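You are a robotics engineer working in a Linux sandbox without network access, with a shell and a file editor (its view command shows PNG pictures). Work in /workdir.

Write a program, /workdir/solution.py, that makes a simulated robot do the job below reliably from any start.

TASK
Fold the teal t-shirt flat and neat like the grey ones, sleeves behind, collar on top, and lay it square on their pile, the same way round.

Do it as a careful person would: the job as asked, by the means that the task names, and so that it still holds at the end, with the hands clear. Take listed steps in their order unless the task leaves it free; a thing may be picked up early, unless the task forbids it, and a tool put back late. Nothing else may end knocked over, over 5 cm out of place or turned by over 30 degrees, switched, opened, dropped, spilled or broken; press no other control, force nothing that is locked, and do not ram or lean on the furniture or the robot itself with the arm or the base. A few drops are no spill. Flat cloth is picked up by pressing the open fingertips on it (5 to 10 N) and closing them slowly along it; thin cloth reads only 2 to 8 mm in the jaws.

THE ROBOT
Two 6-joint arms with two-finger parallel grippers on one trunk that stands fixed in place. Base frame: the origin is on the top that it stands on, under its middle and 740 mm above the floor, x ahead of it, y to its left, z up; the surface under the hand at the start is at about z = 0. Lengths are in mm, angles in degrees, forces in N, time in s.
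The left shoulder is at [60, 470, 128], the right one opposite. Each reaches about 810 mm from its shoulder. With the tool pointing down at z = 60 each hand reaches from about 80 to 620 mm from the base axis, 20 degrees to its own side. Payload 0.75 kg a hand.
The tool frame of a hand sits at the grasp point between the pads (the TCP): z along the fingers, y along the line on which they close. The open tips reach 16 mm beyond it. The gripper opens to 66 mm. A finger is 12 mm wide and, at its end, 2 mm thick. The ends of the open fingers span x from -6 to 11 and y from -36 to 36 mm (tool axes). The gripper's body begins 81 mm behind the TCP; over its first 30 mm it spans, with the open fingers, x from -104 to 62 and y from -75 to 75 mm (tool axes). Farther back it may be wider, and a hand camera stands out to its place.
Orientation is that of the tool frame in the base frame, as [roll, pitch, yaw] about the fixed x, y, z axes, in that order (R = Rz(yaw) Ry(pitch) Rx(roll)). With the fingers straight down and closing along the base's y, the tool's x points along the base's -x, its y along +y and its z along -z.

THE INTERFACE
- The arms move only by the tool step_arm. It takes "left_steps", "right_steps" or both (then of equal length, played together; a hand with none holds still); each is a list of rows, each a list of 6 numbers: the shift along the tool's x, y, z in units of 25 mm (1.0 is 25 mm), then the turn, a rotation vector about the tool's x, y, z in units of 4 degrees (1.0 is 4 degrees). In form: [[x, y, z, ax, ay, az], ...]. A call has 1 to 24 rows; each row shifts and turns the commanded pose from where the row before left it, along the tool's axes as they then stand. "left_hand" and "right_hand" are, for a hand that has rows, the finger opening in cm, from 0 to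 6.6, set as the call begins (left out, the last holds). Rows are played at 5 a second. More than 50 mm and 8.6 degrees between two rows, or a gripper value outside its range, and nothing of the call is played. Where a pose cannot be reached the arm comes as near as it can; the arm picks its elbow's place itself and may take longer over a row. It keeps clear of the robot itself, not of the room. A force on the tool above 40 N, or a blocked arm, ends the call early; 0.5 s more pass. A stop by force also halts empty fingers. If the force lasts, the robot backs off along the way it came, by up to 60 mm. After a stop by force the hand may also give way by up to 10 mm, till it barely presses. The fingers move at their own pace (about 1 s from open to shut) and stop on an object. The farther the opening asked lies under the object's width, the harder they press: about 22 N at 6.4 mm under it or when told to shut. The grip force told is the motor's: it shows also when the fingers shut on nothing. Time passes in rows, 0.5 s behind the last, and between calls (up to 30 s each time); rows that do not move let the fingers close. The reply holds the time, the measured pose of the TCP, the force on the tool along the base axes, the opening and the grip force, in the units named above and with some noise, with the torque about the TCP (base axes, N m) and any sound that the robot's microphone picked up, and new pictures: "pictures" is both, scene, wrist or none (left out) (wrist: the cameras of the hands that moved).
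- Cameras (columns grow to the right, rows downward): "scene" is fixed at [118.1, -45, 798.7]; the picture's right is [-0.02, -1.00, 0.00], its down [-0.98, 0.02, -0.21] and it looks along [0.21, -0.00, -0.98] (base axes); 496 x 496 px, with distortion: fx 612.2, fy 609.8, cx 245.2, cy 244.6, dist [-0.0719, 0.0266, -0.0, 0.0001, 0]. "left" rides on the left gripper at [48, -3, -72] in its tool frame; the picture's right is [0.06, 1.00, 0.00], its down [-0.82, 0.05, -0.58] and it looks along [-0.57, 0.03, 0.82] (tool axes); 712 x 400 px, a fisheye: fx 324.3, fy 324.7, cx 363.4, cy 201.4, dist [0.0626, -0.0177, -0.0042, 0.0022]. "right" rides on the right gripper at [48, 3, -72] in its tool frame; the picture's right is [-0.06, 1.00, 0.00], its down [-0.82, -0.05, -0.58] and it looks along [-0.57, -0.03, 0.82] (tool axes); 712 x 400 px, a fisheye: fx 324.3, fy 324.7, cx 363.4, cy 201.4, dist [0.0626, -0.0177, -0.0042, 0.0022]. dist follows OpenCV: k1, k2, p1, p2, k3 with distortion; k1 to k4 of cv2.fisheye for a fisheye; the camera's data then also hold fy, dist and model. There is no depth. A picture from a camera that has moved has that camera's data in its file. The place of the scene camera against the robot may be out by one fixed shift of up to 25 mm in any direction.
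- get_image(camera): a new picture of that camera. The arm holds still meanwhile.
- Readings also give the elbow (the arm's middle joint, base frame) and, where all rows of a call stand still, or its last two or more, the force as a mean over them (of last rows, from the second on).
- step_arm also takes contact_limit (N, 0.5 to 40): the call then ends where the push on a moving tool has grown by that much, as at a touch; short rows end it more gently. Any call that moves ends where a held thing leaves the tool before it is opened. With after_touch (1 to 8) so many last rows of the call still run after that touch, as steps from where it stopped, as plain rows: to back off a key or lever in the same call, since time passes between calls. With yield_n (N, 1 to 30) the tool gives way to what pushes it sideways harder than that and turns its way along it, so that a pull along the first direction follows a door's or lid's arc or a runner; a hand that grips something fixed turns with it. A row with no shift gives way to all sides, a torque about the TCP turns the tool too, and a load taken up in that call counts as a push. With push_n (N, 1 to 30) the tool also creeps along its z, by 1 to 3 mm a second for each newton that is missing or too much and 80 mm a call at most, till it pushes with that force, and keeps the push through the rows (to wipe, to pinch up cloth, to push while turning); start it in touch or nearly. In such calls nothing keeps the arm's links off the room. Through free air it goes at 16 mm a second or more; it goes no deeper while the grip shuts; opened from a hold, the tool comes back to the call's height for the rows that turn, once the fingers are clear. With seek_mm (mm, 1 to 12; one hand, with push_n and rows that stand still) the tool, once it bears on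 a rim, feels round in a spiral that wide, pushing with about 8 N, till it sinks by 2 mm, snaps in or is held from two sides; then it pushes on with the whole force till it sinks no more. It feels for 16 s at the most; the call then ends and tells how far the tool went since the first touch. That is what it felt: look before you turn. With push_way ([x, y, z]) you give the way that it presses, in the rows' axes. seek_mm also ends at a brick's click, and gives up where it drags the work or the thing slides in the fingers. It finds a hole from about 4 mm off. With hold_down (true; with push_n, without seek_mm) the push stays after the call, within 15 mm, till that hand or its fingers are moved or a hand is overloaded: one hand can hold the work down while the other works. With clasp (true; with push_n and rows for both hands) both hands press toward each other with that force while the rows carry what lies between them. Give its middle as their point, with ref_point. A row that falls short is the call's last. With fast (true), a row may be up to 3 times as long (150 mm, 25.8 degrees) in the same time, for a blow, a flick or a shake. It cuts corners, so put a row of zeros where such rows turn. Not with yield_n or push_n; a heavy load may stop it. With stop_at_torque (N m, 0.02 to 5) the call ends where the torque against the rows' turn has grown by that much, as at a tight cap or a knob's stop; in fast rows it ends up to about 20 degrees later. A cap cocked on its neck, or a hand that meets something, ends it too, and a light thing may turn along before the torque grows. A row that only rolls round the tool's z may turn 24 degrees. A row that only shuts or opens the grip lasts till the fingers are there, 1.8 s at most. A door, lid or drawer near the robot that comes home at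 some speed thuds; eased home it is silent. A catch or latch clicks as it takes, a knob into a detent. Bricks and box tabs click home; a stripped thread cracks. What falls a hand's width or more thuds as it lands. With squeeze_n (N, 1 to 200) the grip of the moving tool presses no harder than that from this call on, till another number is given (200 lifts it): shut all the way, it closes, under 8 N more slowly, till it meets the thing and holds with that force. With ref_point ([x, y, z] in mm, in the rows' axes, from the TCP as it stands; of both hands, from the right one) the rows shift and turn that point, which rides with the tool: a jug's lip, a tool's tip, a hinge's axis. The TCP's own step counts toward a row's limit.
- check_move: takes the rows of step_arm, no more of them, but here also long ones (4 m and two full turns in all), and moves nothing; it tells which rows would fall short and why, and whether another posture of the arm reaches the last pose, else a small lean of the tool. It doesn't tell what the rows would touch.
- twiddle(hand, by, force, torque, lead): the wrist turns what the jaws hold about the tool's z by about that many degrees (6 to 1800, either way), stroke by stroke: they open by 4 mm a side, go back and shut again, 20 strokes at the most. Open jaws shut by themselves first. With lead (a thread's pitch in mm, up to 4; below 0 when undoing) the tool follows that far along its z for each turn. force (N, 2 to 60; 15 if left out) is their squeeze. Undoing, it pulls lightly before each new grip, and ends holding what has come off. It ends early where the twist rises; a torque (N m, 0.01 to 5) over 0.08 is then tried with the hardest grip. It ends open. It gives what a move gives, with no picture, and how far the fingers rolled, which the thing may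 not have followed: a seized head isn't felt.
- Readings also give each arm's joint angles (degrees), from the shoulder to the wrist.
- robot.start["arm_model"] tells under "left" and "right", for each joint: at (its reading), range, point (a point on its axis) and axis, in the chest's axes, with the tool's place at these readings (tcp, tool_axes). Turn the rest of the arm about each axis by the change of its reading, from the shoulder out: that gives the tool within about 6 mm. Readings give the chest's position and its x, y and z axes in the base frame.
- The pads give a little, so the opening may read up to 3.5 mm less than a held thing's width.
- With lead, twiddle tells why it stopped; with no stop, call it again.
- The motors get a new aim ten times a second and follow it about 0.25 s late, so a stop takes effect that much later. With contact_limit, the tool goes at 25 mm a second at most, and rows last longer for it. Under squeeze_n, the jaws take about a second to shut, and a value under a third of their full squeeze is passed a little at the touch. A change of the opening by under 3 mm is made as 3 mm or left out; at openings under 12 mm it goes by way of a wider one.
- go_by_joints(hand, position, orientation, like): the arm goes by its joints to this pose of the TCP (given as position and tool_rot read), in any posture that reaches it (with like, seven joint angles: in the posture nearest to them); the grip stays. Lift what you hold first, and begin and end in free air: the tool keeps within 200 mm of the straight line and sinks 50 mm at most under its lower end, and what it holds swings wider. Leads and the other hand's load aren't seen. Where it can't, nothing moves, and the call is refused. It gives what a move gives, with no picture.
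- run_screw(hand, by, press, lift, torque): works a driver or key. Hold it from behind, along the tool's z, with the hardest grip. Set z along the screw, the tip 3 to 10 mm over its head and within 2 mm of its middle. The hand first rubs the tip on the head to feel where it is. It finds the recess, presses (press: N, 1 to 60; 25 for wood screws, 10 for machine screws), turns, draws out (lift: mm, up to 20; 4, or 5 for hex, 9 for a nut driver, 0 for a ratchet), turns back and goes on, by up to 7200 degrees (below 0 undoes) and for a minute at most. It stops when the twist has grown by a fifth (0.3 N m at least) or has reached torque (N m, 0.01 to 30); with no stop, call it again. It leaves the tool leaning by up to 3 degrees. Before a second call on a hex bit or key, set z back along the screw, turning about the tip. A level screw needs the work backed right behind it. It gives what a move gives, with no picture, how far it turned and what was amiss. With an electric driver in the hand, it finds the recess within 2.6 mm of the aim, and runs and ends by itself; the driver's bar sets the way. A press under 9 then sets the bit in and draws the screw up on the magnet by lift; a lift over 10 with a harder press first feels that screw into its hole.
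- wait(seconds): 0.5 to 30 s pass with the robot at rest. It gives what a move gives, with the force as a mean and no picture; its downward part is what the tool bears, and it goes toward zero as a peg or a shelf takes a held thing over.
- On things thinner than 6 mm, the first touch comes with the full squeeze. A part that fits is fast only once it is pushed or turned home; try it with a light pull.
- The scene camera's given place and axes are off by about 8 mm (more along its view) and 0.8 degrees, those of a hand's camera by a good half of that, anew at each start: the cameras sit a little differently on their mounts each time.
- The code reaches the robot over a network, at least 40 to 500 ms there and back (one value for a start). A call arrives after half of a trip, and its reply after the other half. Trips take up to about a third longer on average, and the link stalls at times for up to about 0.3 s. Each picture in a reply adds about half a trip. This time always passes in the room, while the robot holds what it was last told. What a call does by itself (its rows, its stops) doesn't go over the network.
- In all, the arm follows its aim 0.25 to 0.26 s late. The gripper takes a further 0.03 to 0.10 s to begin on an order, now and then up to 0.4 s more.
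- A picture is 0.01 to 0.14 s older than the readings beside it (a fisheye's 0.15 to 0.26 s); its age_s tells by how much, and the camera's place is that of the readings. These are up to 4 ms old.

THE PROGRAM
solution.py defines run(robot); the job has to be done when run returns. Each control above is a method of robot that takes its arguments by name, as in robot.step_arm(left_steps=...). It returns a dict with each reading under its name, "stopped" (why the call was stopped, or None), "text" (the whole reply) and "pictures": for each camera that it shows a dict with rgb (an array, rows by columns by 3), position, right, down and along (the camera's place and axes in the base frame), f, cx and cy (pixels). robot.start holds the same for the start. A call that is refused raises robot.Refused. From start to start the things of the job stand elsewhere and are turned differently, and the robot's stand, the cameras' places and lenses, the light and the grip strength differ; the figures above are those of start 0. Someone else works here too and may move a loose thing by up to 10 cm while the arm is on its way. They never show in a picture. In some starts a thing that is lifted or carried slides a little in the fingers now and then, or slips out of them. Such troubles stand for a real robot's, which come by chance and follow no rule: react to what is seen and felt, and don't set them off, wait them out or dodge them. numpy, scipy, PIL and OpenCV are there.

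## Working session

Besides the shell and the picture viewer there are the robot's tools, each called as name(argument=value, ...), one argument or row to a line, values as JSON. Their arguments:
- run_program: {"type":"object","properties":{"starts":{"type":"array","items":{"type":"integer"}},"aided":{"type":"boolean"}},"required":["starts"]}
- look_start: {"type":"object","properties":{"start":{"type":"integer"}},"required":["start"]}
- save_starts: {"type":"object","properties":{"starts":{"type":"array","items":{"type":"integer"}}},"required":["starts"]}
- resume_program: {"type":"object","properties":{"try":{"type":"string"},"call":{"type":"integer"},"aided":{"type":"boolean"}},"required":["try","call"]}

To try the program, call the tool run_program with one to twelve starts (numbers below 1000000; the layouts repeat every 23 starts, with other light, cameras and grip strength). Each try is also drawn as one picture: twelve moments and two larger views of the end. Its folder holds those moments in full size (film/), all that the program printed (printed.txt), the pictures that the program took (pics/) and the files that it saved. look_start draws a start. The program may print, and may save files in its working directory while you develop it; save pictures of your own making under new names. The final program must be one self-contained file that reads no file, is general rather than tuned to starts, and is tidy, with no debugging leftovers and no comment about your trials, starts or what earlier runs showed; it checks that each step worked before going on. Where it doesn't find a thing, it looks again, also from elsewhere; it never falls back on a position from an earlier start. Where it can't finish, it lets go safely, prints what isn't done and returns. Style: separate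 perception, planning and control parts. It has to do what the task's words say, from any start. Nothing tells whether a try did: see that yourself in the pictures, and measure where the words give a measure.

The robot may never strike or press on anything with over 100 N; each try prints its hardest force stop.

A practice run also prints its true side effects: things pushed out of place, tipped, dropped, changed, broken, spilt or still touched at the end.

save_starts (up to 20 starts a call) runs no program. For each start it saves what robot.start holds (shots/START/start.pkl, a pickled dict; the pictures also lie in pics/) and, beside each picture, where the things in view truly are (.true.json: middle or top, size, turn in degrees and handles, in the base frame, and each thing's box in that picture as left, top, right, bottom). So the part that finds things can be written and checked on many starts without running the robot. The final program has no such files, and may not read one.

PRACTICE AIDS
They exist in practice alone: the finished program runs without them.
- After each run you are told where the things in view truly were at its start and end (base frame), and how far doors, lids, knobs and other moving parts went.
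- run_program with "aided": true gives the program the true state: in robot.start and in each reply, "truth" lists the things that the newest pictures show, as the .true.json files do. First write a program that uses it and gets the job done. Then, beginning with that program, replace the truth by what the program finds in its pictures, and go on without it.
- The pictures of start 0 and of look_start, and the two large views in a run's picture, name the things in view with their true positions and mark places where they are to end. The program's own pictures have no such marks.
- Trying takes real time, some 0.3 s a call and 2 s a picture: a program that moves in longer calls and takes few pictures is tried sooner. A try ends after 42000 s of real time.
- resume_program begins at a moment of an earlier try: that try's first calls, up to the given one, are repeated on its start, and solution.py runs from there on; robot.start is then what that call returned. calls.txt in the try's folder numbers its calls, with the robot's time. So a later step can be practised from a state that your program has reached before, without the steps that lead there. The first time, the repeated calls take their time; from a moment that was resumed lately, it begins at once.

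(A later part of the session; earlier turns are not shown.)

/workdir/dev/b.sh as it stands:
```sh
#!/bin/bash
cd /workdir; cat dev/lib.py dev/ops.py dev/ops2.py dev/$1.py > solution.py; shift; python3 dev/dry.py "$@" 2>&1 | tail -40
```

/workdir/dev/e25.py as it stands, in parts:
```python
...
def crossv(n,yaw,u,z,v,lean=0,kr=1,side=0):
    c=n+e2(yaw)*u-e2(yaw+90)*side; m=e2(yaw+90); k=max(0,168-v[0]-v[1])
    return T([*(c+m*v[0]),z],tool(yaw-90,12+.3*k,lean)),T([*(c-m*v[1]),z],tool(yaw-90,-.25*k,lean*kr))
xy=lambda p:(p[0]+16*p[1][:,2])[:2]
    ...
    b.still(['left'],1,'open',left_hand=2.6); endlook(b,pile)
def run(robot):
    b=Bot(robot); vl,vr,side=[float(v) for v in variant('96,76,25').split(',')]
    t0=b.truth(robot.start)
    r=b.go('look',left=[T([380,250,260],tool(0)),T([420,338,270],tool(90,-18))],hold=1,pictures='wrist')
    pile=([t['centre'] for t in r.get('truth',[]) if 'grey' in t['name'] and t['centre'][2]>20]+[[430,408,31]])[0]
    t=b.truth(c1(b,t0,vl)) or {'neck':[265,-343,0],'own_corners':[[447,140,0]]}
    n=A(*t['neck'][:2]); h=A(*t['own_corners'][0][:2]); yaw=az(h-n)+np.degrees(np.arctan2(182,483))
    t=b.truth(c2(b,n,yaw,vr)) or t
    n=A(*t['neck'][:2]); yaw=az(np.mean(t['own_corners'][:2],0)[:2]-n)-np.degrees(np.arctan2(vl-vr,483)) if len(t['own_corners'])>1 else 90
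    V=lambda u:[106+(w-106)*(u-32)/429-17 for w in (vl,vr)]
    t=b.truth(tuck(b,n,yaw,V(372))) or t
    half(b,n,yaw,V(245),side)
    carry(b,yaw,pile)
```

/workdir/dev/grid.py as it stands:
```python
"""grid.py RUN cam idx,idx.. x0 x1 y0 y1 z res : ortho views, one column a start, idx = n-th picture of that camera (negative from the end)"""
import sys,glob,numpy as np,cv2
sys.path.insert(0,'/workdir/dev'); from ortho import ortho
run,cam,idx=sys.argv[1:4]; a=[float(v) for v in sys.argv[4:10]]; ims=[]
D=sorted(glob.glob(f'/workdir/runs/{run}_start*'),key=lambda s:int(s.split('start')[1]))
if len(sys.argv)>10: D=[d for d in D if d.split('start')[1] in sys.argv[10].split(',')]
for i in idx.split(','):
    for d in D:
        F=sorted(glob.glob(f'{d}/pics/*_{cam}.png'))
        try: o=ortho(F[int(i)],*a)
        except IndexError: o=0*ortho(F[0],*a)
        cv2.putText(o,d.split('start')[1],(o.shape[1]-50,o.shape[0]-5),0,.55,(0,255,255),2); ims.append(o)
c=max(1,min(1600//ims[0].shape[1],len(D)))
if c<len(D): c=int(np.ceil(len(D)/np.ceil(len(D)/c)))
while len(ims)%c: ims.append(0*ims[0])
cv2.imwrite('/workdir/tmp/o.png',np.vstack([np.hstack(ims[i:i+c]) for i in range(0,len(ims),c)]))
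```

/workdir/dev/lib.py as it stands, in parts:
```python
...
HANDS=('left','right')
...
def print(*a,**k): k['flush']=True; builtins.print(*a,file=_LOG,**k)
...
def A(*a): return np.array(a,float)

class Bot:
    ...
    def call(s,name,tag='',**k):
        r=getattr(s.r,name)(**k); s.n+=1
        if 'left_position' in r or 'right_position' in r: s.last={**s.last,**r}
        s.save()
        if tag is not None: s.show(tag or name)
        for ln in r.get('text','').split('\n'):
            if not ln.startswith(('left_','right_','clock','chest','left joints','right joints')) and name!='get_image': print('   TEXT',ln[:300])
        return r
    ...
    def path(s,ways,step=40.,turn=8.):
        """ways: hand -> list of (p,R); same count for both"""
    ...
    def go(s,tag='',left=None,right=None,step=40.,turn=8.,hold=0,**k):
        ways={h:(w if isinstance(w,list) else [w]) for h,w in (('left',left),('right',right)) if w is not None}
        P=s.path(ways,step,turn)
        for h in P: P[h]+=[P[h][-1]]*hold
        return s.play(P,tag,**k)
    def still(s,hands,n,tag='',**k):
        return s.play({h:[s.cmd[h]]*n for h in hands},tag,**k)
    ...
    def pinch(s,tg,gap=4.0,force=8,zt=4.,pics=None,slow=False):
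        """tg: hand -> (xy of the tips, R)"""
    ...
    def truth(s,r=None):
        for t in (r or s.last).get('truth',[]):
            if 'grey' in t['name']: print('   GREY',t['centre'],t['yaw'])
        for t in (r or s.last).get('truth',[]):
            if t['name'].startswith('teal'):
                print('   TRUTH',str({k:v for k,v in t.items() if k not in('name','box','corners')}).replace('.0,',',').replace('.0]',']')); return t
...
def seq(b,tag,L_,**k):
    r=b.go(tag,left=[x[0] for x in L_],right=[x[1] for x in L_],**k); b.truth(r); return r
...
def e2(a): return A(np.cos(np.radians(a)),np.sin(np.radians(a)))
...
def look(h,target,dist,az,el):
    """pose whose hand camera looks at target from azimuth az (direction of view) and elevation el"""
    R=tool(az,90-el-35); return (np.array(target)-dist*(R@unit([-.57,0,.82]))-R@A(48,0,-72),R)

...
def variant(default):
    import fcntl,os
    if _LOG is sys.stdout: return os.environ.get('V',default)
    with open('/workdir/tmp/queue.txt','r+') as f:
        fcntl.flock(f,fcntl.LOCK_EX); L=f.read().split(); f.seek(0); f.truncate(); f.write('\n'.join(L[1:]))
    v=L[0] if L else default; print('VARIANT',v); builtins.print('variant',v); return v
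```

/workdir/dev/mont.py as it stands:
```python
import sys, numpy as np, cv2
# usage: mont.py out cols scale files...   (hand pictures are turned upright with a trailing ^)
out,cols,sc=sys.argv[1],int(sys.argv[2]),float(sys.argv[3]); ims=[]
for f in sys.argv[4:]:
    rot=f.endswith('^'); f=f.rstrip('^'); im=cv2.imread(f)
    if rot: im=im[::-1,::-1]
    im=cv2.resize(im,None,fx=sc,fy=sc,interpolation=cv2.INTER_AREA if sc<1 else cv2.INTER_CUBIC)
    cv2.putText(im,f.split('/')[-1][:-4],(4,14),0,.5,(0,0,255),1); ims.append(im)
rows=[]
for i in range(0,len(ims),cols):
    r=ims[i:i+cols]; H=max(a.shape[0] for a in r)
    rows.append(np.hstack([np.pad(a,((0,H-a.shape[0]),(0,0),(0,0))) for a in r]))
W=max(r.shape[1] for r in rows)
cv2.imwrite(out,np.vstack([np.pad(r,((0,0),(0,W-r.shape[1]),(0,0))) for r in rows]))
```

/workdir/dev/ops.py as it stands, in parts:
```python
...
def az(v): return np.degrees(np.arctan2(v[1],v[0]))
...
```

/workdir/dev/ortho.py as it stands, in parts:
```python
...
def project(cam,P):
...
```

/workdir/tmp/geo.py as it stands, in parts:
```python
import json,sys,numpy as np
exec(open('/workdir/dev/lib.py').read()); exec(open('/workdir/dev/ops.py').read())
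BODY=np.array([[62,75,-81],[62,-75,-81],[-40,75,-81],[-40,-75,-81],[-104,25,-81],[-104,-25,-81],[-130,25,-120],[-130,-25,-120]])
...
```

View /workdir/tmp/a.png

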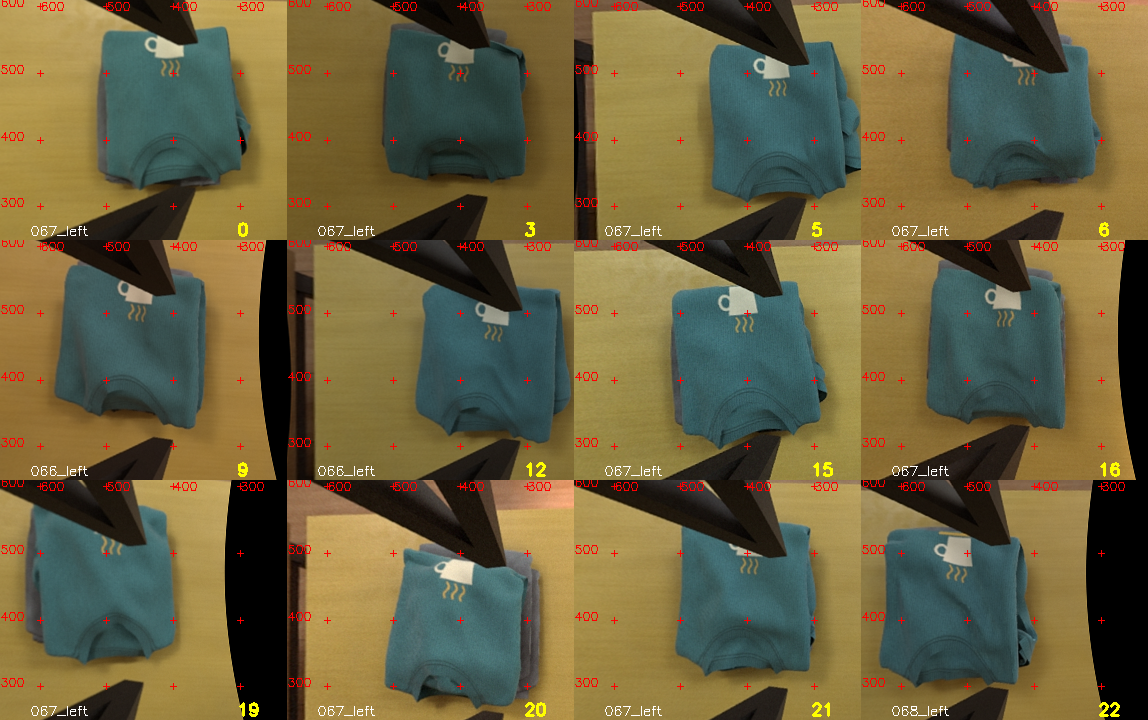

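View /workdir/tmp/b.png

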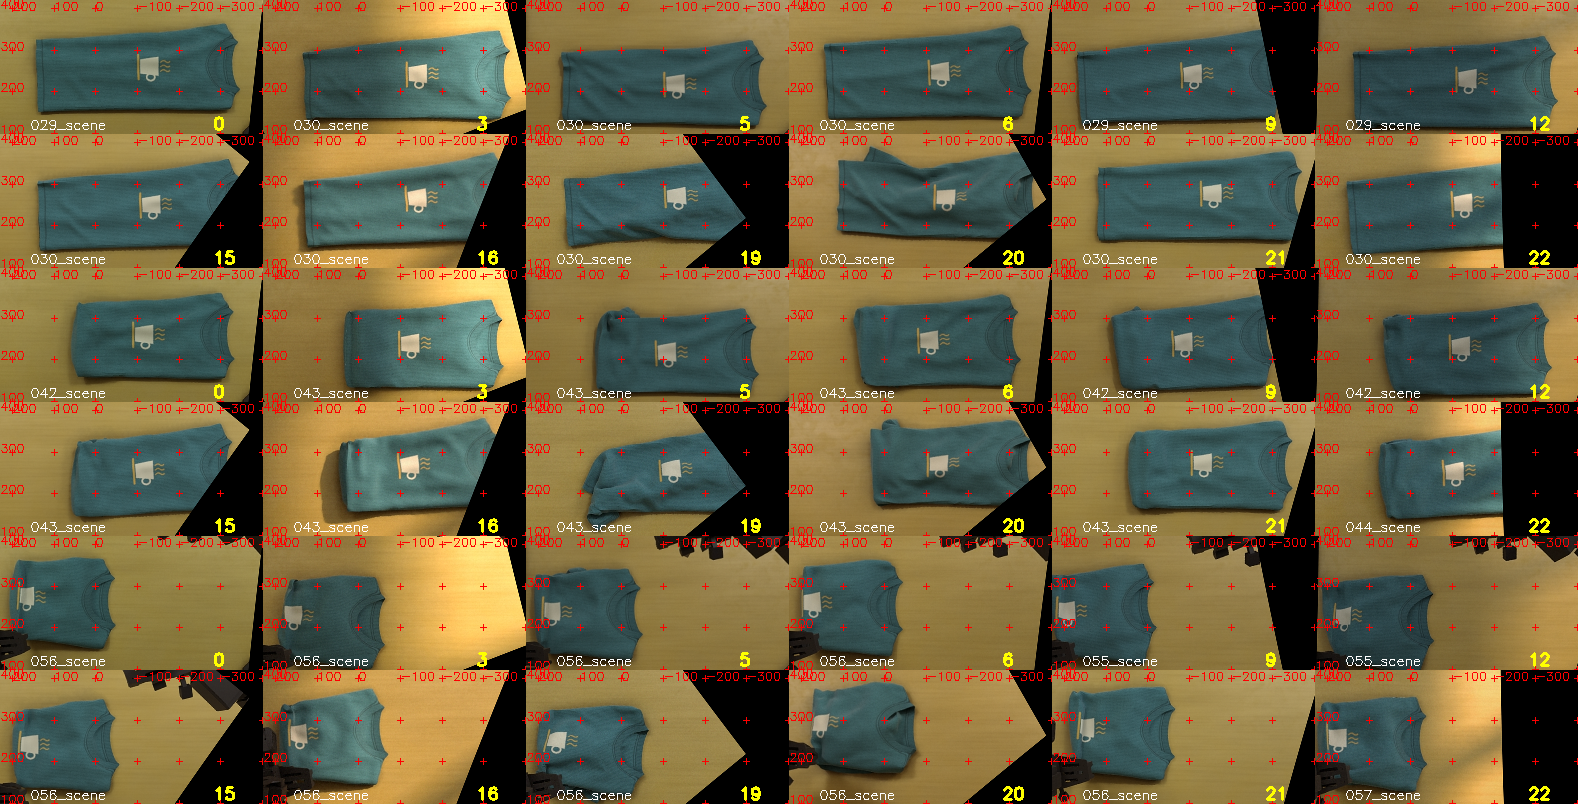

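```bash
cd /workdir; cat > dev/hem.py <<'EOF'
import sys,glob,re,numpy as np
for d in sorted(glob.glob(f'/workdir/runs/{sys.argv[1]}_start*'),key=lambda s:int(s.split('start')[1])):
    tag='';o=[];var='';gaps=[];lines=open(d+'/log.txt').read().split('\n')
    for i,l in enumerate(lines):
        m=re.match(r'\[(\d+)\] (\S+)',l)
        if m:
            if tag=='close': gaps.append('/'.join(re.search(r'gap=(\S+)',lines[i+k]).group(1) for k in (1,2)))
            tag=m.group(2)
        if l.startswith('VARIANT'): var=l[8:]
        if 'TRUTH' in l and tag=='up':
            t=eval(l.split('TRUTH')[1]); c=np.array(t['own_corners'],float); n=np.array(t['neck'],float)
            if n[0]>300 and n[1]>250: f=lambda p:'%3.0f,%3.0f'%(p[0]-n[0],p[1]-n[1])
            else: f=lambda p:'%3.0f,%3.0f'%(p[1]-n[1],n[0]-p[0])
            s=f"z{t['top_z']:2d} R{f(c[0])} L{f(c[1])}"
            if not o or o[-1]!=s: o.append(s)
    print('%2s %-10s'%(d.split('start')[1],var),' | '.join(o[1:5]),' ',' '.join(gaps))
EOF
python3 dev/hem.py 038; python3 dev/hem.py 031
```

```text
 0 88,84,30   z26 R469, 29 L472, 43 | z39 R300,-32 L283, 41 | z52 R 74,-34 L 38, 34 | z86 R 67,-54 L  9, -2   3.8/3.1 3.8/3.4 3.1/2.7 2.7/6.7
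 3 96,76,0    z22 R464, 29 L474, 43 | z40 R275, -7 L294, 74 | z47 R 90, -5 L 77, 51 | z90 R 82,-18 L 62, 40   4.3/4.3 4.0/3.3 3.3/2.6 6.9/2.6
 5 88,84,30   z26 R472, 13 L465, 34 | z45 R306,-84 L279, 30 | z45 R 60,-47 L 50, 47 | z81 R 48,-66 L 34,  6   3.6/3.6 3.9/3.8 4.2/3.8 3.2/7.3
 6 88,84,30   z22 R470, 30 L466, 50 | z41 R315,-12 L268, 97 | z43 R 76,-29 L 25, 83 | z86 R 47,-55 L-10, 41   3.4/3.1 3.6/4.1 3.6/4.8 7.0/3.6
 9 96,76,25   z23 R463, 51 L468, 61 | z40 R278, 13 L320, 79 | z45 R 86,  0 L 89, 62 | z81 R 63,-40 L 30, 34   3.6/3.6 3.3/3.3 2.1/5.1 3.3/6.9
12 96,76,25   z28 R467, 35 L454,112 | z40 R308, 16 L285, 96 | z46 R 81,  1 L 70, 94 | z80 R 46,-51 L 67, 53   4.2/3.6 3.2/3.1 1.4/4.7 3.6/7.7
15 96,76,0    z25 R463, 39 L473, 52 | z38 R295,-24 L288, 72 | z45 R 77,-34 L 49, 59 | z83 R 77,-60 L 29, 42   3.4/4.2 3.9/3.9 4.2/4.2 1.4/5.0
16 100,64,10  z25 R456, 61 L473, 60 | z36 R283, 47 L280, 73 | z47 R 64, 42 L 48, 75 | z80 R 16,  2 L 15, 30   3.9/4.2 3.1/4.2 3.5/3.6 3.9/4.2
19 100,64,10  z43 R439, 66 L461, 58 | z45 R364, 88 L335,122 | z58 R113, 52 L 93, 83 | z90 R 63, 45 L 33, 75   3.5/3.8 2.2/4.3 3.5/0.0 3.8/3.8
20 96,76,0    z40 R461,  3 L453,  2 | z41 R300, -2 L283, 15 | z51 R100,  5 L 97, 19 | z91 R-12,-73 L  4,-88   2.7/3.8 1.6/2.7 3.0/3.0 4.3/3.2
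21 100,64,10  z22 R455, 41 L470, 48 | z38 R297, 14 L273, 68 | z44 R 87,  3 L 31, 64 | z82 R 71,-17 L  5, 22   4.6/3.8 3.2/3.5 4.1/4.1 3.8/3.2
22 96,76,25   z23 R462, 57 L470, 70 | z37 R307,-11 L286, 66 | z48 R 81,-31 L 91, 53 | z87 R 56,-62 L 75, 20   3.2/3.6 3.8/3.0 5.0/2.8 3.6/4.6
 0 0          z25 R478,-30 L476, 42 | z33 R276,-58 L273, 61 | z49 R 28,-87 L -4, 50 | z75 R-28,-98 L-11, 23   3.6/3.4 3.1/3.4 4.4/4.2 4.2/3.6
 2 2          z25 R476, -9 L471, 60 | z38 R268,-29 L277, 60 | z46 R 66,-59 L 70, 42 | z82 R 13,-101 L 57,  2   3.7/3.7 4.1/4.1 3.7/6.7 4.1/4.1
 3 3          z26 R478,-32 L472, 62 | z46 R 24,-190 L 25, 37 | z73 R -6,-176 L 12, 40   3.6/4.0 3.6/3.6 7.9/3.0
 4 3          z28 R474,-22 L475, 52 | z39 R 27,-49 L 60, 52 | z79 R -1,-59 L 27, 51   3.2/3.8 3.5/3.5 3.5/5.1
 7 0          z25 R476,-34 L476, 71 | z42 R287,-82 L294, 74 | z52 R 11,-129 L 47, 56 | z80 R-33,-137 L 62, 25   3.4/2.9 4.2/4.2 6.7/3.0 3.0/3.0
 9 1          z21 R478,-40 L471, 54 | z35 R285,-50 L275, 72 | z47 R 42,-48 L 65, 68 | z80 R -5,-84 L 38, 13   3.3/3.0 5.1/3.6 6.3/6.9 4.5/6.3
13 2          z24 R478,-25 L472, 51 | z39 R259,-20 L251, 74 | z49 R 78,-46 L 63, 56 | z84 R 44,-100 L 48, 27   3.9/2.8 3.1/4.2 3.9/3.9 3.4/3.1
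23 1          z27 R477,-22 L475, 48 | z33 R272,-40 L276, 64 | z53 R 64,-38 L 38, 60 | z84 R 42,-74 L 34, 26   4.3/3.0 3.2/3.5 4.6/7.0 2.2/6.8
```

```bash
cd /workdir; python3 dev/grid.py 038 scene 3 110 390 -170 90 10 0.9; python3 dev/mont.py tmp/a.png 4 0.55 runs/031_start{0,7,23,13}/pics/03[56]_left.png runs/031_start{0,7,23,13}/pics/03[56]_right.png 2>&1 | tail -1; ls runs/031_start{7,23,13}/pics/03*.png
```

```text
runs/031_start13/pics/037_left.png
runs/031_start13/pics/037_right.png
runs/031_start13/pics/037_scene.png
runs/031_start23/pics/037_left.png
runs/031_start23/pics/037_right.png
runs/031_start23/pics/037_scene.png
runs/031_start7/pics/038_left.png
runs/031_start7/pics/038_right.png
runs/031_start7/pics/038_scene.png
```

View /workdir/tmp/o.png

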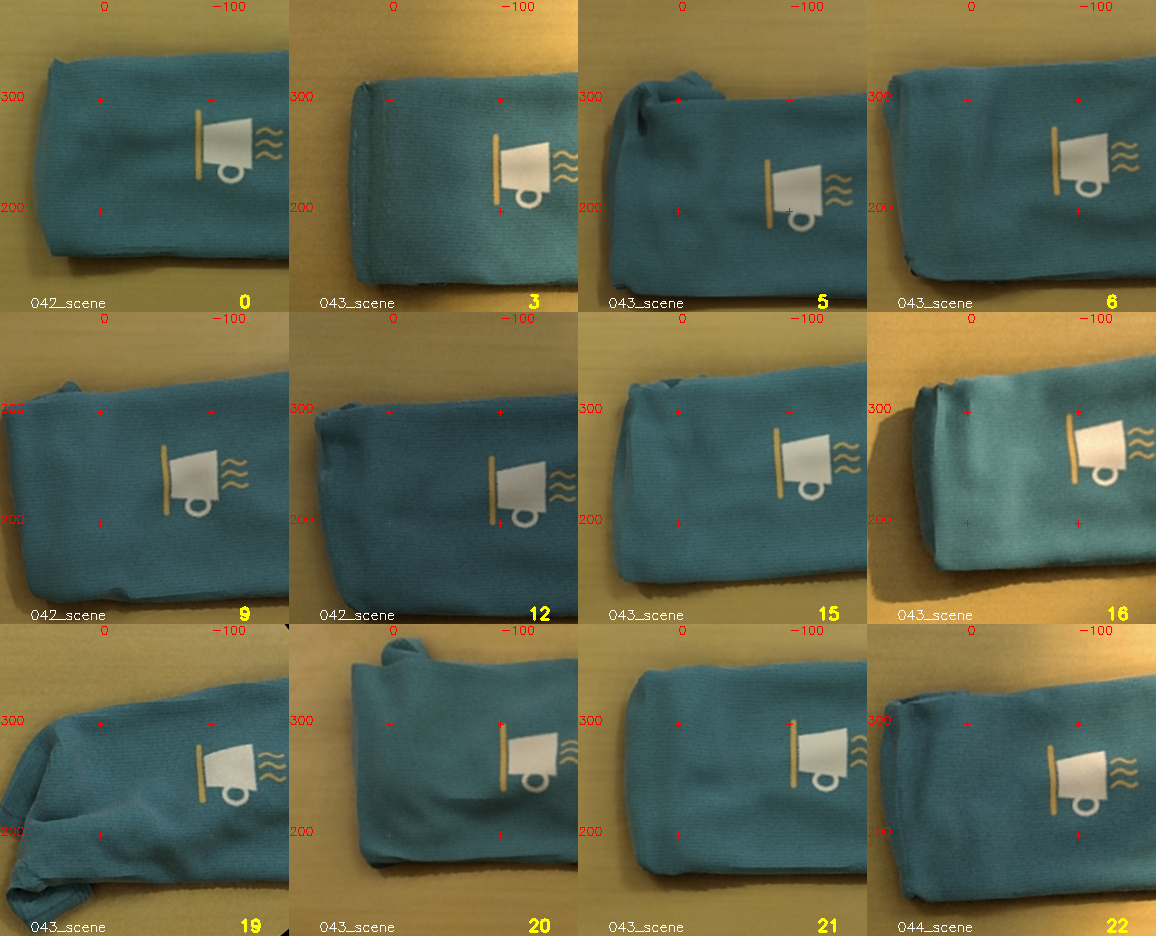

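```bash
cd /workdir; python3 dev/mont.py tmp/o.png 3 0.72 runs/031_start0/pics/036_left.png^ runs/031_start7/pics/038_left.png^ runs/031_start23/pics/037_left.png^ runs/031_start0/pics/049_left.png^ $(ls runs/031_start7/pics/05[01]_left.png)^ $(ls runs/031_start23/pics/05[01]_left.png)^ runs/031_start0/pics/036_right.png^ runs/031_start7/pics/038_right.png^ runs/031_start0/pics/049_right.png^; grep -A7 -E "^\[(2[6-9]|3[01])\]" runs/031_start0/log.txt | grep -E "^\[|TRUTH|tip" | cut -c1-200
```

```text
[26] close t=63.0 rt=747 stop=None
    l tip=[162.  19.   2.] e=[  3.  -3. -12.] r=[ 0.  -0.1 -0.8] w=462 F=[-1.  2. 11.] gap=6.1 gf=10.2
    r tip=[326.  27.   3.] e=[ -1.   3. -12.] r=[-0.1  0.1  0.3] w=572 F=[-1. -2.  8.] gap=5.2 gf=5.9
[27] lift t=64.6 rt=769 stop=None
    l tip=[159.   6.  41.] e=[-1.  4. -4.] r=[1.8 0.1 0.1] w=490 F=[ 0.  2. -2.] gap=4.4 gf=22.3
    r tip=[329.   3.  34.] e=[  2.  -1. -11.] r=[-1.9  1.1  0.2] w=565 F=[ 3.  7. -2.] gap=4.2 gf=4.4
   TRUTH {'centre': [251, -126, 11], 'top_z': 57, 'own_corners': [[285, 92, 2], [204, 91, 2], [301, -230, 1], [203, -249, 5]], 'lies_open': 0.48, 'neck': [254, -334, 2]}
[28] lift t=66.2 rt=791 stop=None
    l tip=[158. -77. 113.] e=[ -3.   5. -15.] r=[ 3.1  0.  -0.3] w=523 F=[ 1. -0. -2.] gap=4.2 gf=22.4
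    r tip=[330. -79. 122.] e=[ 2.  2. -7.] r=[-1.3  0.9  0.3] w=571 F=[4. 6. 1.] gap=4.2 gf=4.0
   TRUTH {'centre': [252, -157, 34], 'top_z': 136, 'own_corners': [[306, -60, 12], [198, -69, 11], [301, -230, 1], [203, -249, 5]], 'lies_open': 0.33, 'neck': [254, -334, 2]}
[29] lay t=68.9 rt=835 stop=None
    l tip=[156.  27.  16.] e=[-3.  2.  2.] r=[ 0.8  0.1 -0.6] w=405 F=[ 1. -3. -1.] gap=4.2 gf=22.1
    r tip=[329.  23.  20.] e=[ 1. -4.  6.] r=[-1.   0.   0.2] w=591 F=[-2. -3.  1.] gap=4.2 gf=3.1
   TRUTH {'centre': [251, -131, 9], 'top_z': 37, 'own_corners': [[311, -56, 2], [192, -60, 4], [300, -230, 1], [203, -246, 5]], 'lies_open': 0.42, 'neck': [253, -333, 2]}
[30] open t=70.1 rt=862 stop=None
    l tip=[157.  29.  15.] e=[-2.  4.  1.] r=[ 1.1  0.1 -0.5] w=405 F=[ 0. -3. -1.] gap=26.0 gf=0.0
    r tip=[328.  24.  17.] e=[ 1. -3.  3.] r=[-0.9  0.3  0.2] w=591 F=[-3. -6.  0.] gap=26.0 gf=0.1
[31] up t=73.8 rt=880 stop=None
    l tip=[260. 398. 200.] e=[ 0. -2. -0.] r=[-0.1  1.1  0. ] w=360 F=[ 1. -0. -3.] gap=26.0 gf=0.2
    r tip=[ 224. -470.  305.] e=[ 4. -0.  5.] r=[-0.2  1.1 -0.1] w=427 F=[ 1.  0. -2.] gap=26.0 gf=0.0
   TRUTH {'centre': [252, -130, 9], 'top_z': 33, 'own_corners': [[311, -57, 2], [192, -60, 3], [300, -229, 1], [203, -246, 5]], 'lies_open': 0.44, 'neck': [253, -333, 2]}
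[32] pre t=77.1 rt=882 stop=None
    l tip=[ 159. -102.   78.] e=[-2.  9. -2.] r=[ 1.4  0.4 -0.2] w=573 F=[-0.  7. -0.] gap=26.0 gf=0.1
```

View /workdir/tmp/o.png

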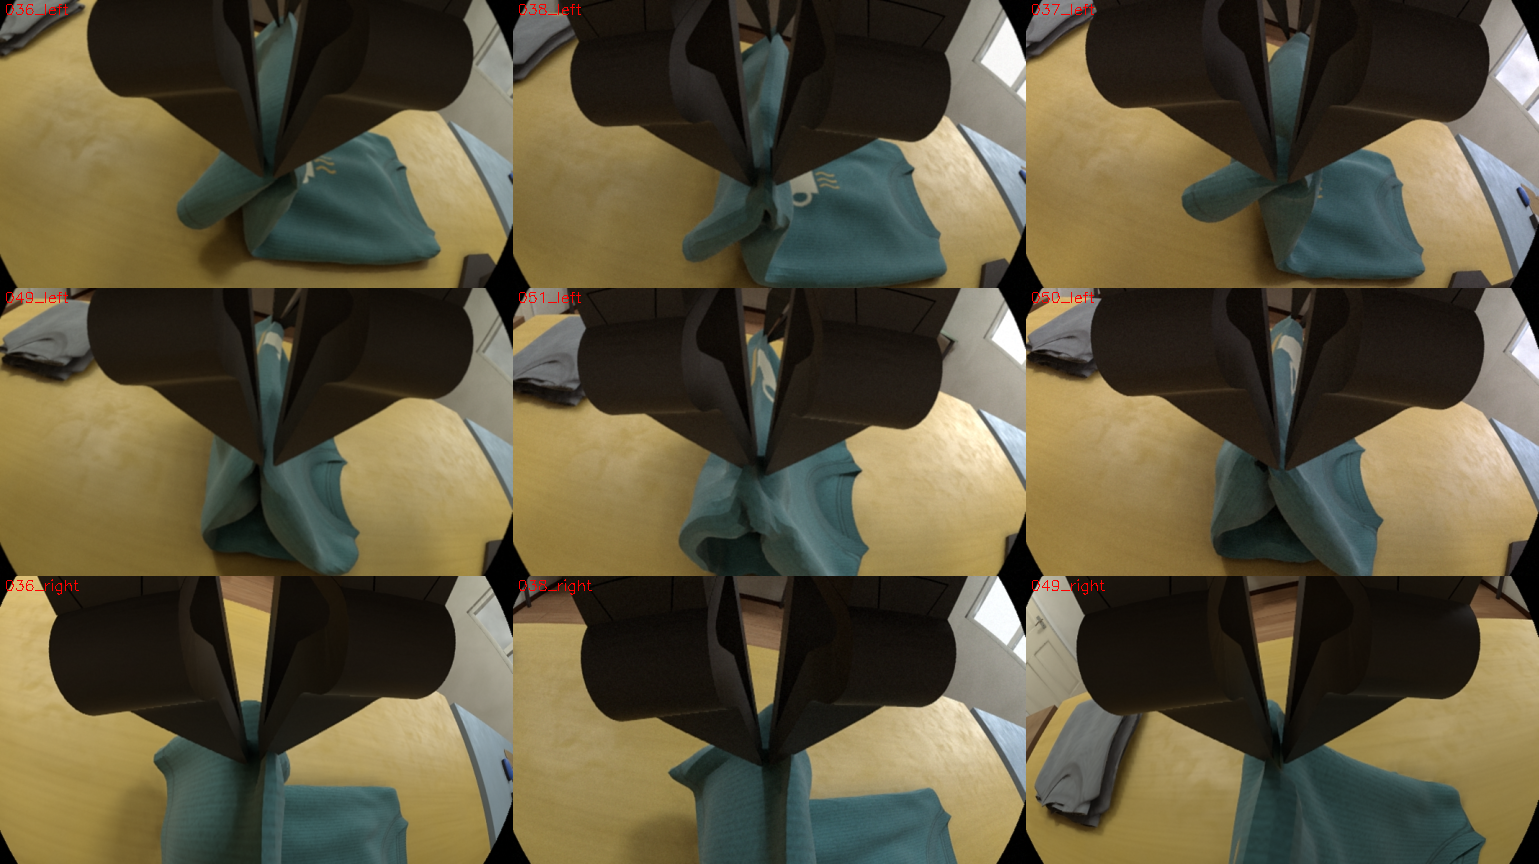

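```bash
cd /workdir; cat > dev/side.py <<'EOF'
"""side.py RUN cam idx x y z half : crop round a base point ('p' = the teal centre at the end), upright"""
import sys,glob,json,numpy as np,cv2
sys.path.insert(0,'/workdir/dev'); from ortho import project
run,cam,idx=sys.argv[1:4]; hw=int(sys.argv[-1]); ims=[]
for r in run.split(','):
  for d in sorted(glob.glob(f'/workdir/runs/{r}_start*'),key=lambda s:int(s.split('start')[1])):
    for i in idx.split(','):
        F=sorted(glob.glob(f'{d}/pics/*_{cam}.png'))
        try: f=F[int(i)]
        except IndexError: continue
        c=json.load(open(f[:-4]+'.json'))
        if sys.argv[4]=='p': P=eval([l for l in open(d+'/log.txt') if 'TRUTH' in l][-1].split('TRUTH')[1])['centre']
        else: P=[float(v) for v in sys.argv[4:7]]
        u,v=project(c,np.array([P],float)); im=cv2.imread(f); s=380/(2*hw)
        sg=-1 if c['down'][2]>0 else 1
        M=np.array([[sg*s,0,190-sg*s*u[0]],[0,sg*s,125-sg*s*v[0]]]); o=cv2.warpAffine(im,M,(380,250),flags=cv2.INTER_CUBIC)
        o=np.clip(o*(150/max(60,np.percentile(o,80))),0,255).astype('u1')
        cv2.putText(o,d.split('/')[-1]+' '+f.split('/')[-1][:3],(4,16),0,.55,(0,0,255),1); ims.append(o)
while len(ims)%4: ims.append(0*ims[0])
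cv2.imwrite('/workdir/tmp/o.png',np.vstack([np.hstack(ims[i:i+4]) for i in range(0,len(ims),4)]))
EOF
python3 dev/side.py 038 right -1 p 95
```

```text
(no output)
```

View /workdir/tmp/o.png

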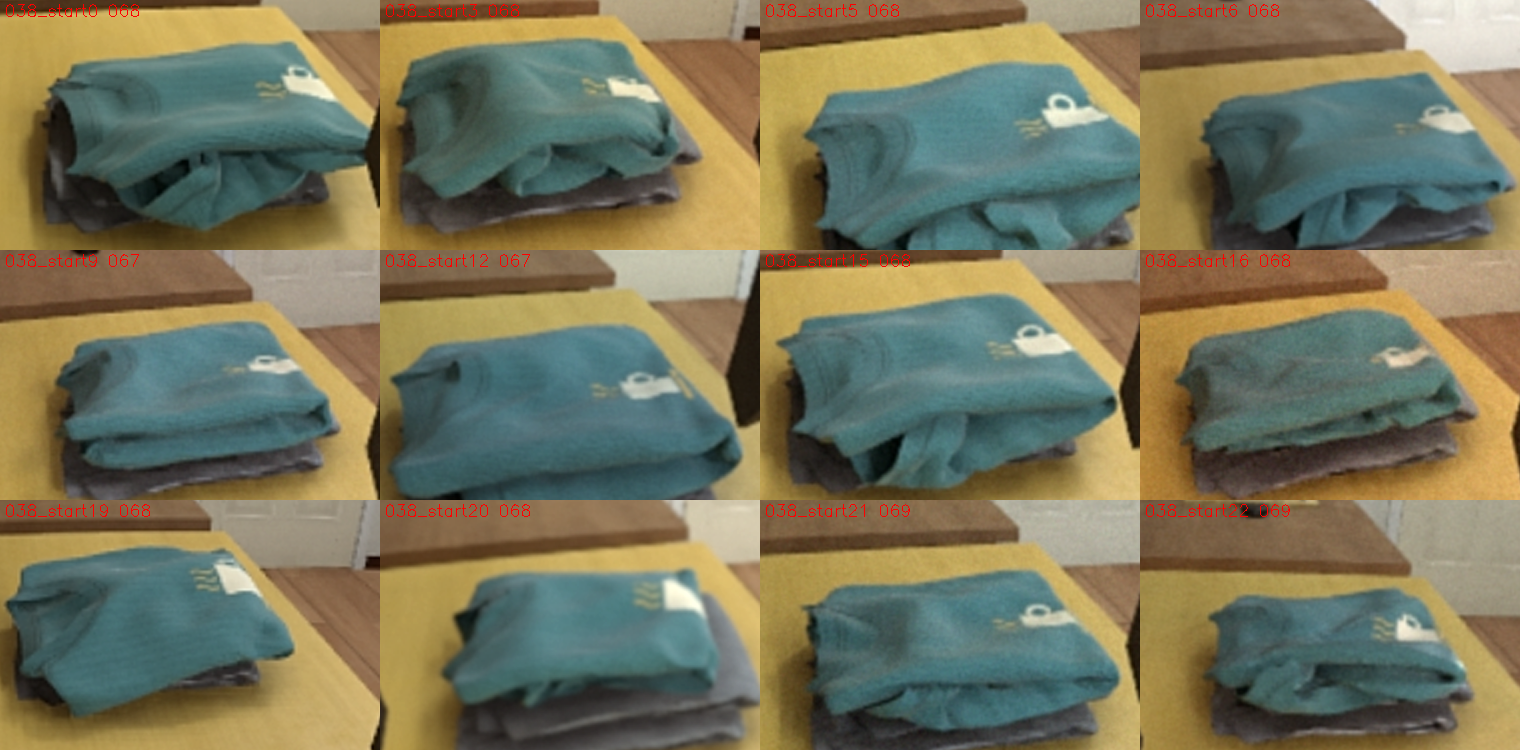

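```bash
cd /workdir; grep -E "^\[(19|2[0-2])\]" runs/038_start15/log.txt; grep -A4 -E "^\[20\]" runs/038_start15/log.txt | grep TRUTH | cut -c1-220; python3 - <<'EOF'
s=open('/workdir/dev/e25.py').read()
open('/workdir/dev/ops2.py','a').write('\n'+s[:s.index('def run(robot)')])
EOF
cat > dev/e26.py <<'EOF'
WAYS=dict(
 a=(372,[(-140,125,-35),(-125,98,-35),(-70,88,-30),(-15,62,-25),(25,14,-20)]),
 b=(372,[(-130,110,-35),(-120,80,-35),(-50,72,-30),(10,50,-25),(45,14,-20)]),
 c=(400,[(-150,95,-40),(-140,68,-40),(-85,60,-35),(-40,40,-30),(-10,14,-25)]),
 d=(345,[(-130,150,-25),(-120,122,-25),(-55,110,-25),(15,70,-20),(65,14,-15)]))
def run(robot):
    b=Bot(robot); u,way=WAYS[variant('a')]; vl,vr=96,76
    t=b.truth(b.call('get_image',None,camera='scene')) or {'neck':[255,-335,0],'own_corners':[[255,140,0],[255,140,0]]}
    n=A(*t['neck'][:2]); yaw=az(np.mean(t['own_corners'][:2],0)[:2]-n)-np.degrees(np.arctan2(vl-vr,483))
    v=[106+(w-106)*(u-32)/429-17 for w in (vl,vr)]
    P=lambda a,z,lean=0:crossv(n,yaw,u+a,z,v,lean)
    L_,R_=P(0,80)
    b.go('pre',left=L_,right=R_,step=48)
    b.pinch({'left':(xy(L_),L_[1]),'right':(xy(R_),R_[1])},zt=9)
    seq(b,'lift',[P(-20,45)],step=30)
    for w in way: seq(b,'lay',[P(*w)],step=22,pictures='wrist')
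    b.still(HANDS,1,'open',left_hand=2.6,right_hand=2.6)
    e=way[-1][0]; c=n+e2(yaw)*(u+e-50)
    seq(b,'up',[P(e+20,70,-10),(look('left',[*c,10],260,-50,30),look('right',[c[0]+70,c[1],10],220,150,50))],step=48,left_hand=6.6,right_hand=6.6,hold=1,pictures='both')
EOF
for v in a d; do V=$v dev/b.sh e26 038_start15 20 2>&1 | grep -E "DRY|Err|WARN|UNRE" | tail -9 | cut -c1-150; done; echo "a b c d" > tmp/queue.txt
```

```text
[19] lift t=56.6 rt=424 stop=None
[20] lay t=62.0 rt=489 stop=None
[21] open t=64.2 rt=515 stop=None
[22] up t=67.0 rt=526 stop=None
DRY n=6  l j5 22 j6 57 j7 91..91 el 98 tilt 19 clear 86 pole 63 r j5 5 j6 88 j7 62..62 el 38 tilt 5 clear 101 pole 225
DRY n=2  l j5 21 j6 65 j7 89..90 el 94 tilt 19 clear 108 pole 54 r j5 5 j6 91 j7 61..61 el 42 tilt 5 clear 123 pole 228
DRY n=7  l j5 21 j6 62 j7 90..99 el 89 tilt 39 clear 133 pole 53 r j5 13 j6 114 j7 61..62 el 50 tilt 26 clear 153 pole 229
DRY n=2  l j5 24 j6 36 j7 100..102 el 92 tilt 39 clear 126 pole 55 r j5 13 j6 114 j7 62..62 el 48 tilt 27 clear 163 pole 224
DRY n=3  l j5 24 j6 34 j7 100..101 el 102 tilt 35 clear 125 pole 62 r j5 11 j6 110 j7 64..66 el 46 tilt 14 clear 166 pole 212
DRY n=3  l j5 25 j6 34 j7 100..100 el 113 tilt 31 clear 107 pole 69 r j5 8 j6 99 j7 67..68 el 43 tilt 6 clear 161 pole 203
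DRY n=4  l j5 29 j6 32 j7 101..104 el 121 tilt 27 clear 68 pole 69 r j5 6 j6 91 j7 68..68 el 39 tilt 5 clear 114 pole 198
DRY n=1  l j5 29 j6 29 j7 104..104 el 121 tilt 27 clear 68 pole 73 r j5 4 j6 85 j7 68..68 el 35 tilt 5 clear 114 pole 198
DRY n=24  l j5 25 j6 51 j7 41..98 el 126 tilt 25 clear 92 pole 70 r j5 5 j6 87 j7 -101..67 el 45 tilt 7 clear 129 pole 200
DRY n=6  l j5 20 j6 60 j7 90..90 el 90 tilt 18 clear 88 pole 58 r j5 4 j6 82 j7 60..60 el 52 tilt 5 clear 102 pole 233
DRY n=2  l j5 20 j6 68 j7 87..89 el 86 tilt 18 clear 109 pole 51 r j5 4 j6 85 j7 59..60 el 55 tilt 5 clear 124 pole 237
DRY n=7  l j5 18 j6 68 j7 88..89 el 79 tilt 30 clear 140 pole 48 r j5 10 j6 114 j7 58..60 el 54 tilt 23 clear 158 pole 241
DRY n=2  l j5 17 j6 58 j7 90..91 el 71 tilt 30 clear 168 pole 48 r j5 9 j6 115 j7 58..58 el 51 tilt 25 clear 187 pole 244
DRY n=4  l j5 18 j6 53 j7 92..93 el 92 tilt 30 clear 156 pole 52 r j5 9 j6 112 j7 60..64 el 49 tilt 12 clear 191 pole 221
DRY n=4  l j5 21 j6 45 j7 94..94 el 108 tilt 27 clear 125 pole 70 r j5 7 j6 99 j7 65..66 el 46 tilt 5 clear 173 pole 207
DRY n=4  l j5 25 j6 40 j7 95..98 el 119 tilt 23 clear 77 pole 70 r j5 4 j6 88 j7 67..67 el 40 tilt 8 clear 109 pole 200
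DRY n=1  l j5 25 j6 35 j7 98..98 el 119 tilt 23 clear 77 pole 75 r j5 2 j6 81 j7 67..67 el 35 tilt 8 clear 109 pole 200
DRY n=24  l j5 23 j6 50 j7 40..95 el 129 tilt 25 clear 98 pole 76 r j5 5 j6 85 j7 -101..67 el 45 tilt 9 clear 123 pole 199
```

resume_program(
  try="038_start15",
  call=22,
  aided=true,
)

```text
start 15: the program ran to its end; ended at 102 s after 15 calls; force stops 0; side effects: none; picture: runs/039_start15/film.png
truly, at the start (base frame, mm): teal t-shirt middle [295.0, -73.0, 2.0], its own corners (two of the hem, then the upper outer ends) [[590.0, -190.0, 2.0], [506.0, 164.0, 3.0], [108.0, 164.0, 3.0], [235.0, -369.0, 3.0]], the middle of its top edge [77.0, -125.0, 2.0], 100% lying open; folded grey t-shirt middle [430.0, 408.0, 31.0], turned 91.0 degrees; folded grey t-shirt middle [422.0, 403.0, 10.0], turned 89.0 degrees
truly, at the end (base frame, mm): teal t-shirt middle [239.0, -102.0, 10.0], its own corners (two of the hem, then the upper outer ends) [[233.0, -17.0, 7.0], [200.0, -13.0, 5.0], [300.0, -202.0, 1.0], [202.0, -230.0, 5.0]], the middle of its top edge [254.0, -302.0, 2.0], 40% lying open; folded grey t-shirt middle [422.0, 403.0, 10.0], turned 89.0 degrees; folded grey t-shirt middle [430.0, 408.0, 31.0], turned 91.0 degrees
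variant a
```

resume_program(
  try="038_start15",
  call=22,
  aided=true,
)

```text
start 15: the program ran to its end; ended at 103 s after 15 calls; force stops 0; side effects: none; picture: runs/040_start15/film.png
truly, at the start (base frame, mm): teal t-shirt middle [295.0, -73.0, 2.0], its own corners (two of the hem, then the upper outer ends) [[590.0, -190.0, 2.0], [506.0, 164.0, 3.0], [108.0, 164.0, 3.0], [235.0, -369.0, 3.0]], the middle of its top edge [77.0, -125.0, 2.0], 100% lying open; folded grey t-shirt middle [430.0, 408.0, 31.0], turned 91.0 degrees; folded grey t-shirt middle [422.0, 403.0, 10.0], turned 89.0 degrees
truly, at the end (base frame, mm): teal t-shirt middle [236.0, -84.0, 10.0], its own corners (two of the hem, then the upper outer ends) [[265.0, -11.0, 1.0], [191.0, 8.0, 7.0], [296.0, -181.0, 1.0], [197.0, -209.0, 5.0]], the middle of its top edge [249.0, -281.0, 2.0], 40% lying open; folded grey t-shirt middle [422.0, 403.0, 10.0], turned 89.0 degrees; folded grey t-shirt middle [430.0, 408.0, 31.0], turned 91.0 degrees
variant b
```

resume_program(
  try="038_start15",
  call=22,
  aided=true,
)

```text
start 15: the program ran to its end; ended at 102 s after 15 calls; force stops 0; side effects: none; picture: runs/041_start15/film.png
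truly, at the start (base frame, mm): teal t-shirt middle [295.0, -73.0, 2.0], its own corners (two of the hem, then the upper outer ends) [[590.0, -190.0, 2.0], [506.0, 164.0, 3.0], [108.0, 164.0, 3.0], [235.0, -369.0, 3.0]], the middle of its top edge [77.0, -125.0, 2.0], 100% lying open; folded grey t-shirt middle [430.0, 408.0, 31.0], turned 91.0 degrees; folded grey t-shirt middle [422.0, 403.0, 10.0], turned 89.0 degrees
truly, at the end (base frame, mm): teal t-shirt middle [245.0, -118.0, 9.0], its own corners (two of the hem, then the upper outer ends) [[235.0, 0.0, 6.0], [205.0, 4.0, 6.0], [306.0, -217.0, 1.0], [210.0, -250.0, 5.0]], the middle of its top edge [265.0, -319.0, 2.0], 41% lying open; folded grey t-shirt middle [422.0, 403.0, 10.0], turned 89.0 degrees; folded grey t-shirt middle [430.0, 408.0, 31.0], turned 91.0 degrees
variant c
```

resume_program(
  try="038_start15",
  call=22,
  aided=true,
)

```text
start 15: the program ran to its end; ended at 98 s after 15 calls; force stops 0; side effects: none; picture: runs/042_start15/film.png
truly, at the start (base frame, mm): teal t-shirt middle [295.0, -73.0, 2.0], its own corners (two of the hem, then the upper outer ends) [[590.0, -190.0, 2.0], [506.0, 164.0, 3.0], [108.0, 164.0, 3.0], [235.0, -369.0, 3.0]], the middle of its top edge [77.0, -125.0, 2.0], 100% lying open; folded grey t-shirt middle [430.0, 408.0, 31.0], turned 91.0 degrees; folded grey t-shirt middle [422.0, 403.0, 10.0], turned 89.0 degrees
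truly, at the end (base frame, mm): teal t-shirt middle [234.0, -68.0, 10.0], its own corners (two of the hem, then the upper outer ends) [[312.0, -49.0, 4.0], [177.0, -23.0, 5.0], [291.0, -156.0, 1.0], [192.0, -183.0, 5.0]], the middle of its top edge [243.0, -255.0, 2.0], 39% lying open; folded grey t-shirt middle [422.0, 403.0, 10.0], turned 89.0 degrees; folded grey t-shirt middle [430.0, 408.0, 31.0], turned 91.0 degrees
variant d
```

```bash
cd /workdir; F=""; for r in 039 040 041 042; do F="$F $(ls runs/${r}_start15/pics/*_left.png | sed 's/$/^/' | tr '\n' ' ')"; done; python3 dev/mont.py tmp/o.png 6 0.37 $F; for r in 039 040 041 042; do grep TRUTH runs/${r}_start15/log.txt | tail -6 | sed 's/.*top_z.: //; s/.own_corners.: //' | cut -c1-44 | tr '\n' '|'; echo; done; ls runs/039_start15/pics/*.png | xargs -n1 basename | tr '\n' ' '
```

```text
138, [[237, -76, 36], [214, -67, 26], [305, |121, [[242, -63, 17], [216, -55, 3], [305, -|108, [[235, -37, 2], [211, -44, 4], [305, -2|81, [[237, -32, 5], [206, -32, 5], [305, -21|36, [[233, -16, 8], [199, -12, 5], [300, -20|33, [[233, -17, 7], [200, -13, 5], [300, -20|
118, [[274, -32, 2], [213, -52, 10], [304, -|102, [[277, -32, 2], [211, -46, 2], [304, -2|82, [[275, -29, 2], [211, -43, 4], [304, -22|64, [[270, -18, 1], [196, -13, 7], [302, -20|35, [[265, -11, 1], [191, 9, 8], [296, -182,|36, [[265, -11, 1], [191, 8, 7], [296, -181,|
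107, [[238, -56, 29], [217, -50, 29], [306, |90, [[239, -43, 17], [216, -36, 14], [306, -|75, [[235, -31, 12], [216, -17, 5], [306, -2|61, [[235, -17, 4], [213, -11, 4], [306, -21|38, [[235, -1, 6], [204, 4, 6], [306, -217, |35, [[235, 0, 6], [205, 4, 6], [306, -217, 1|
161, [[291, -96, 2], [201, -113, 31], [305, |142, [[313, -80, 2], [205, -93, 1], [305, -2|124, [[315, -67, 2], [197, -79, 8], [305, -2|83, [[314, -64, 2], [187, -50, 9], [301, -18|35, [[312, -48, 5], [177, -22, 6], [291, -15|34, [[312, -49, 4], [177, -23, 5], [291, -15|
031_scene.png 032_scene.png 042_left.png 042_right.png 043_left.png 043_right.png 045_left.png 045_right.png 046_left.png 046_right.png 047_left.png 047_right.png 050_left.png 050_right.png 050_scene.png 
```

View /workdir/tmp/o.png

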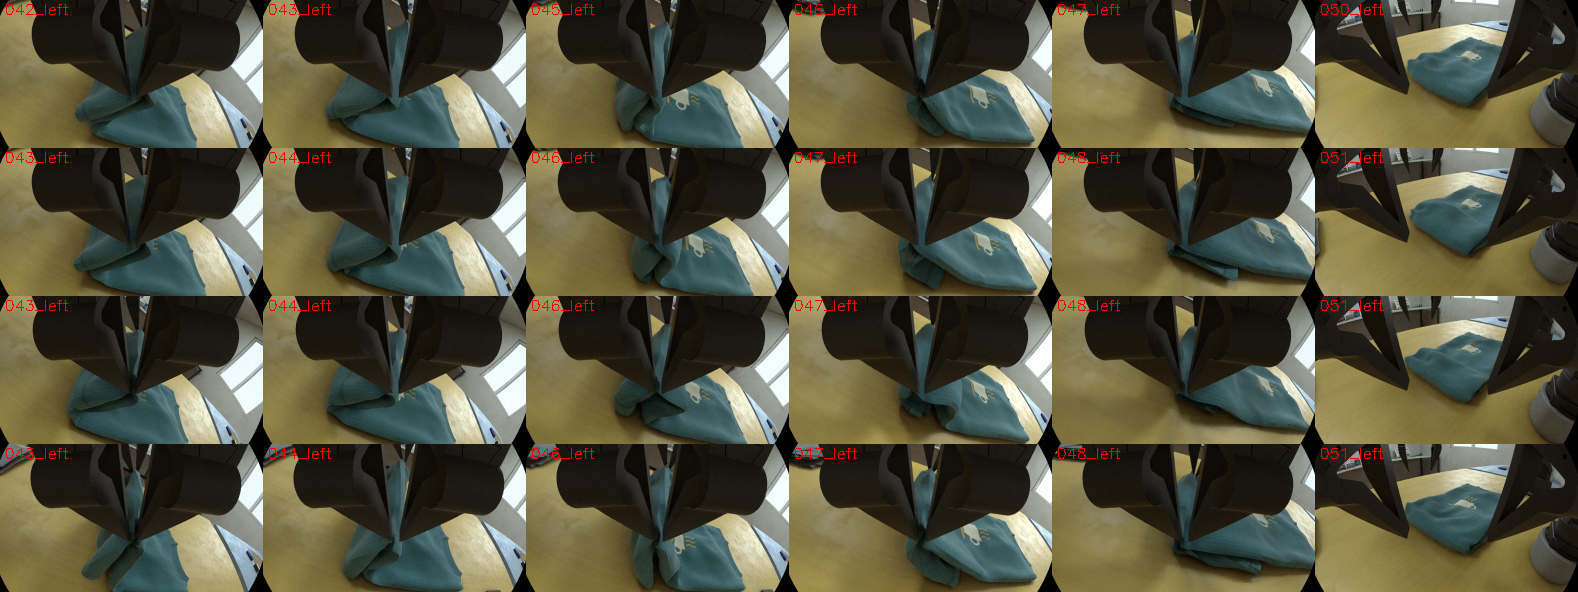

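```bash
cd /workdir; python3 dev/side.py 039,040,041,042 left -1 p 170; cp tmp/o.png tmp/a.png; python3 dev/side.py 039,040,041,042 right -1 p 210; cp tmp/o.png tmp/b.png; python3 dev/side.py 039,040,041,042 left -2 200 0 10 200; python3 -c "
import cv2,numpy as np
cv2.imwrite('/workdir/tmp/o.png',np.vstack([cv2.imread('/workdir/tmp/%s.png'%n) for n in 'oab']))"
```

```text
(no output)
```

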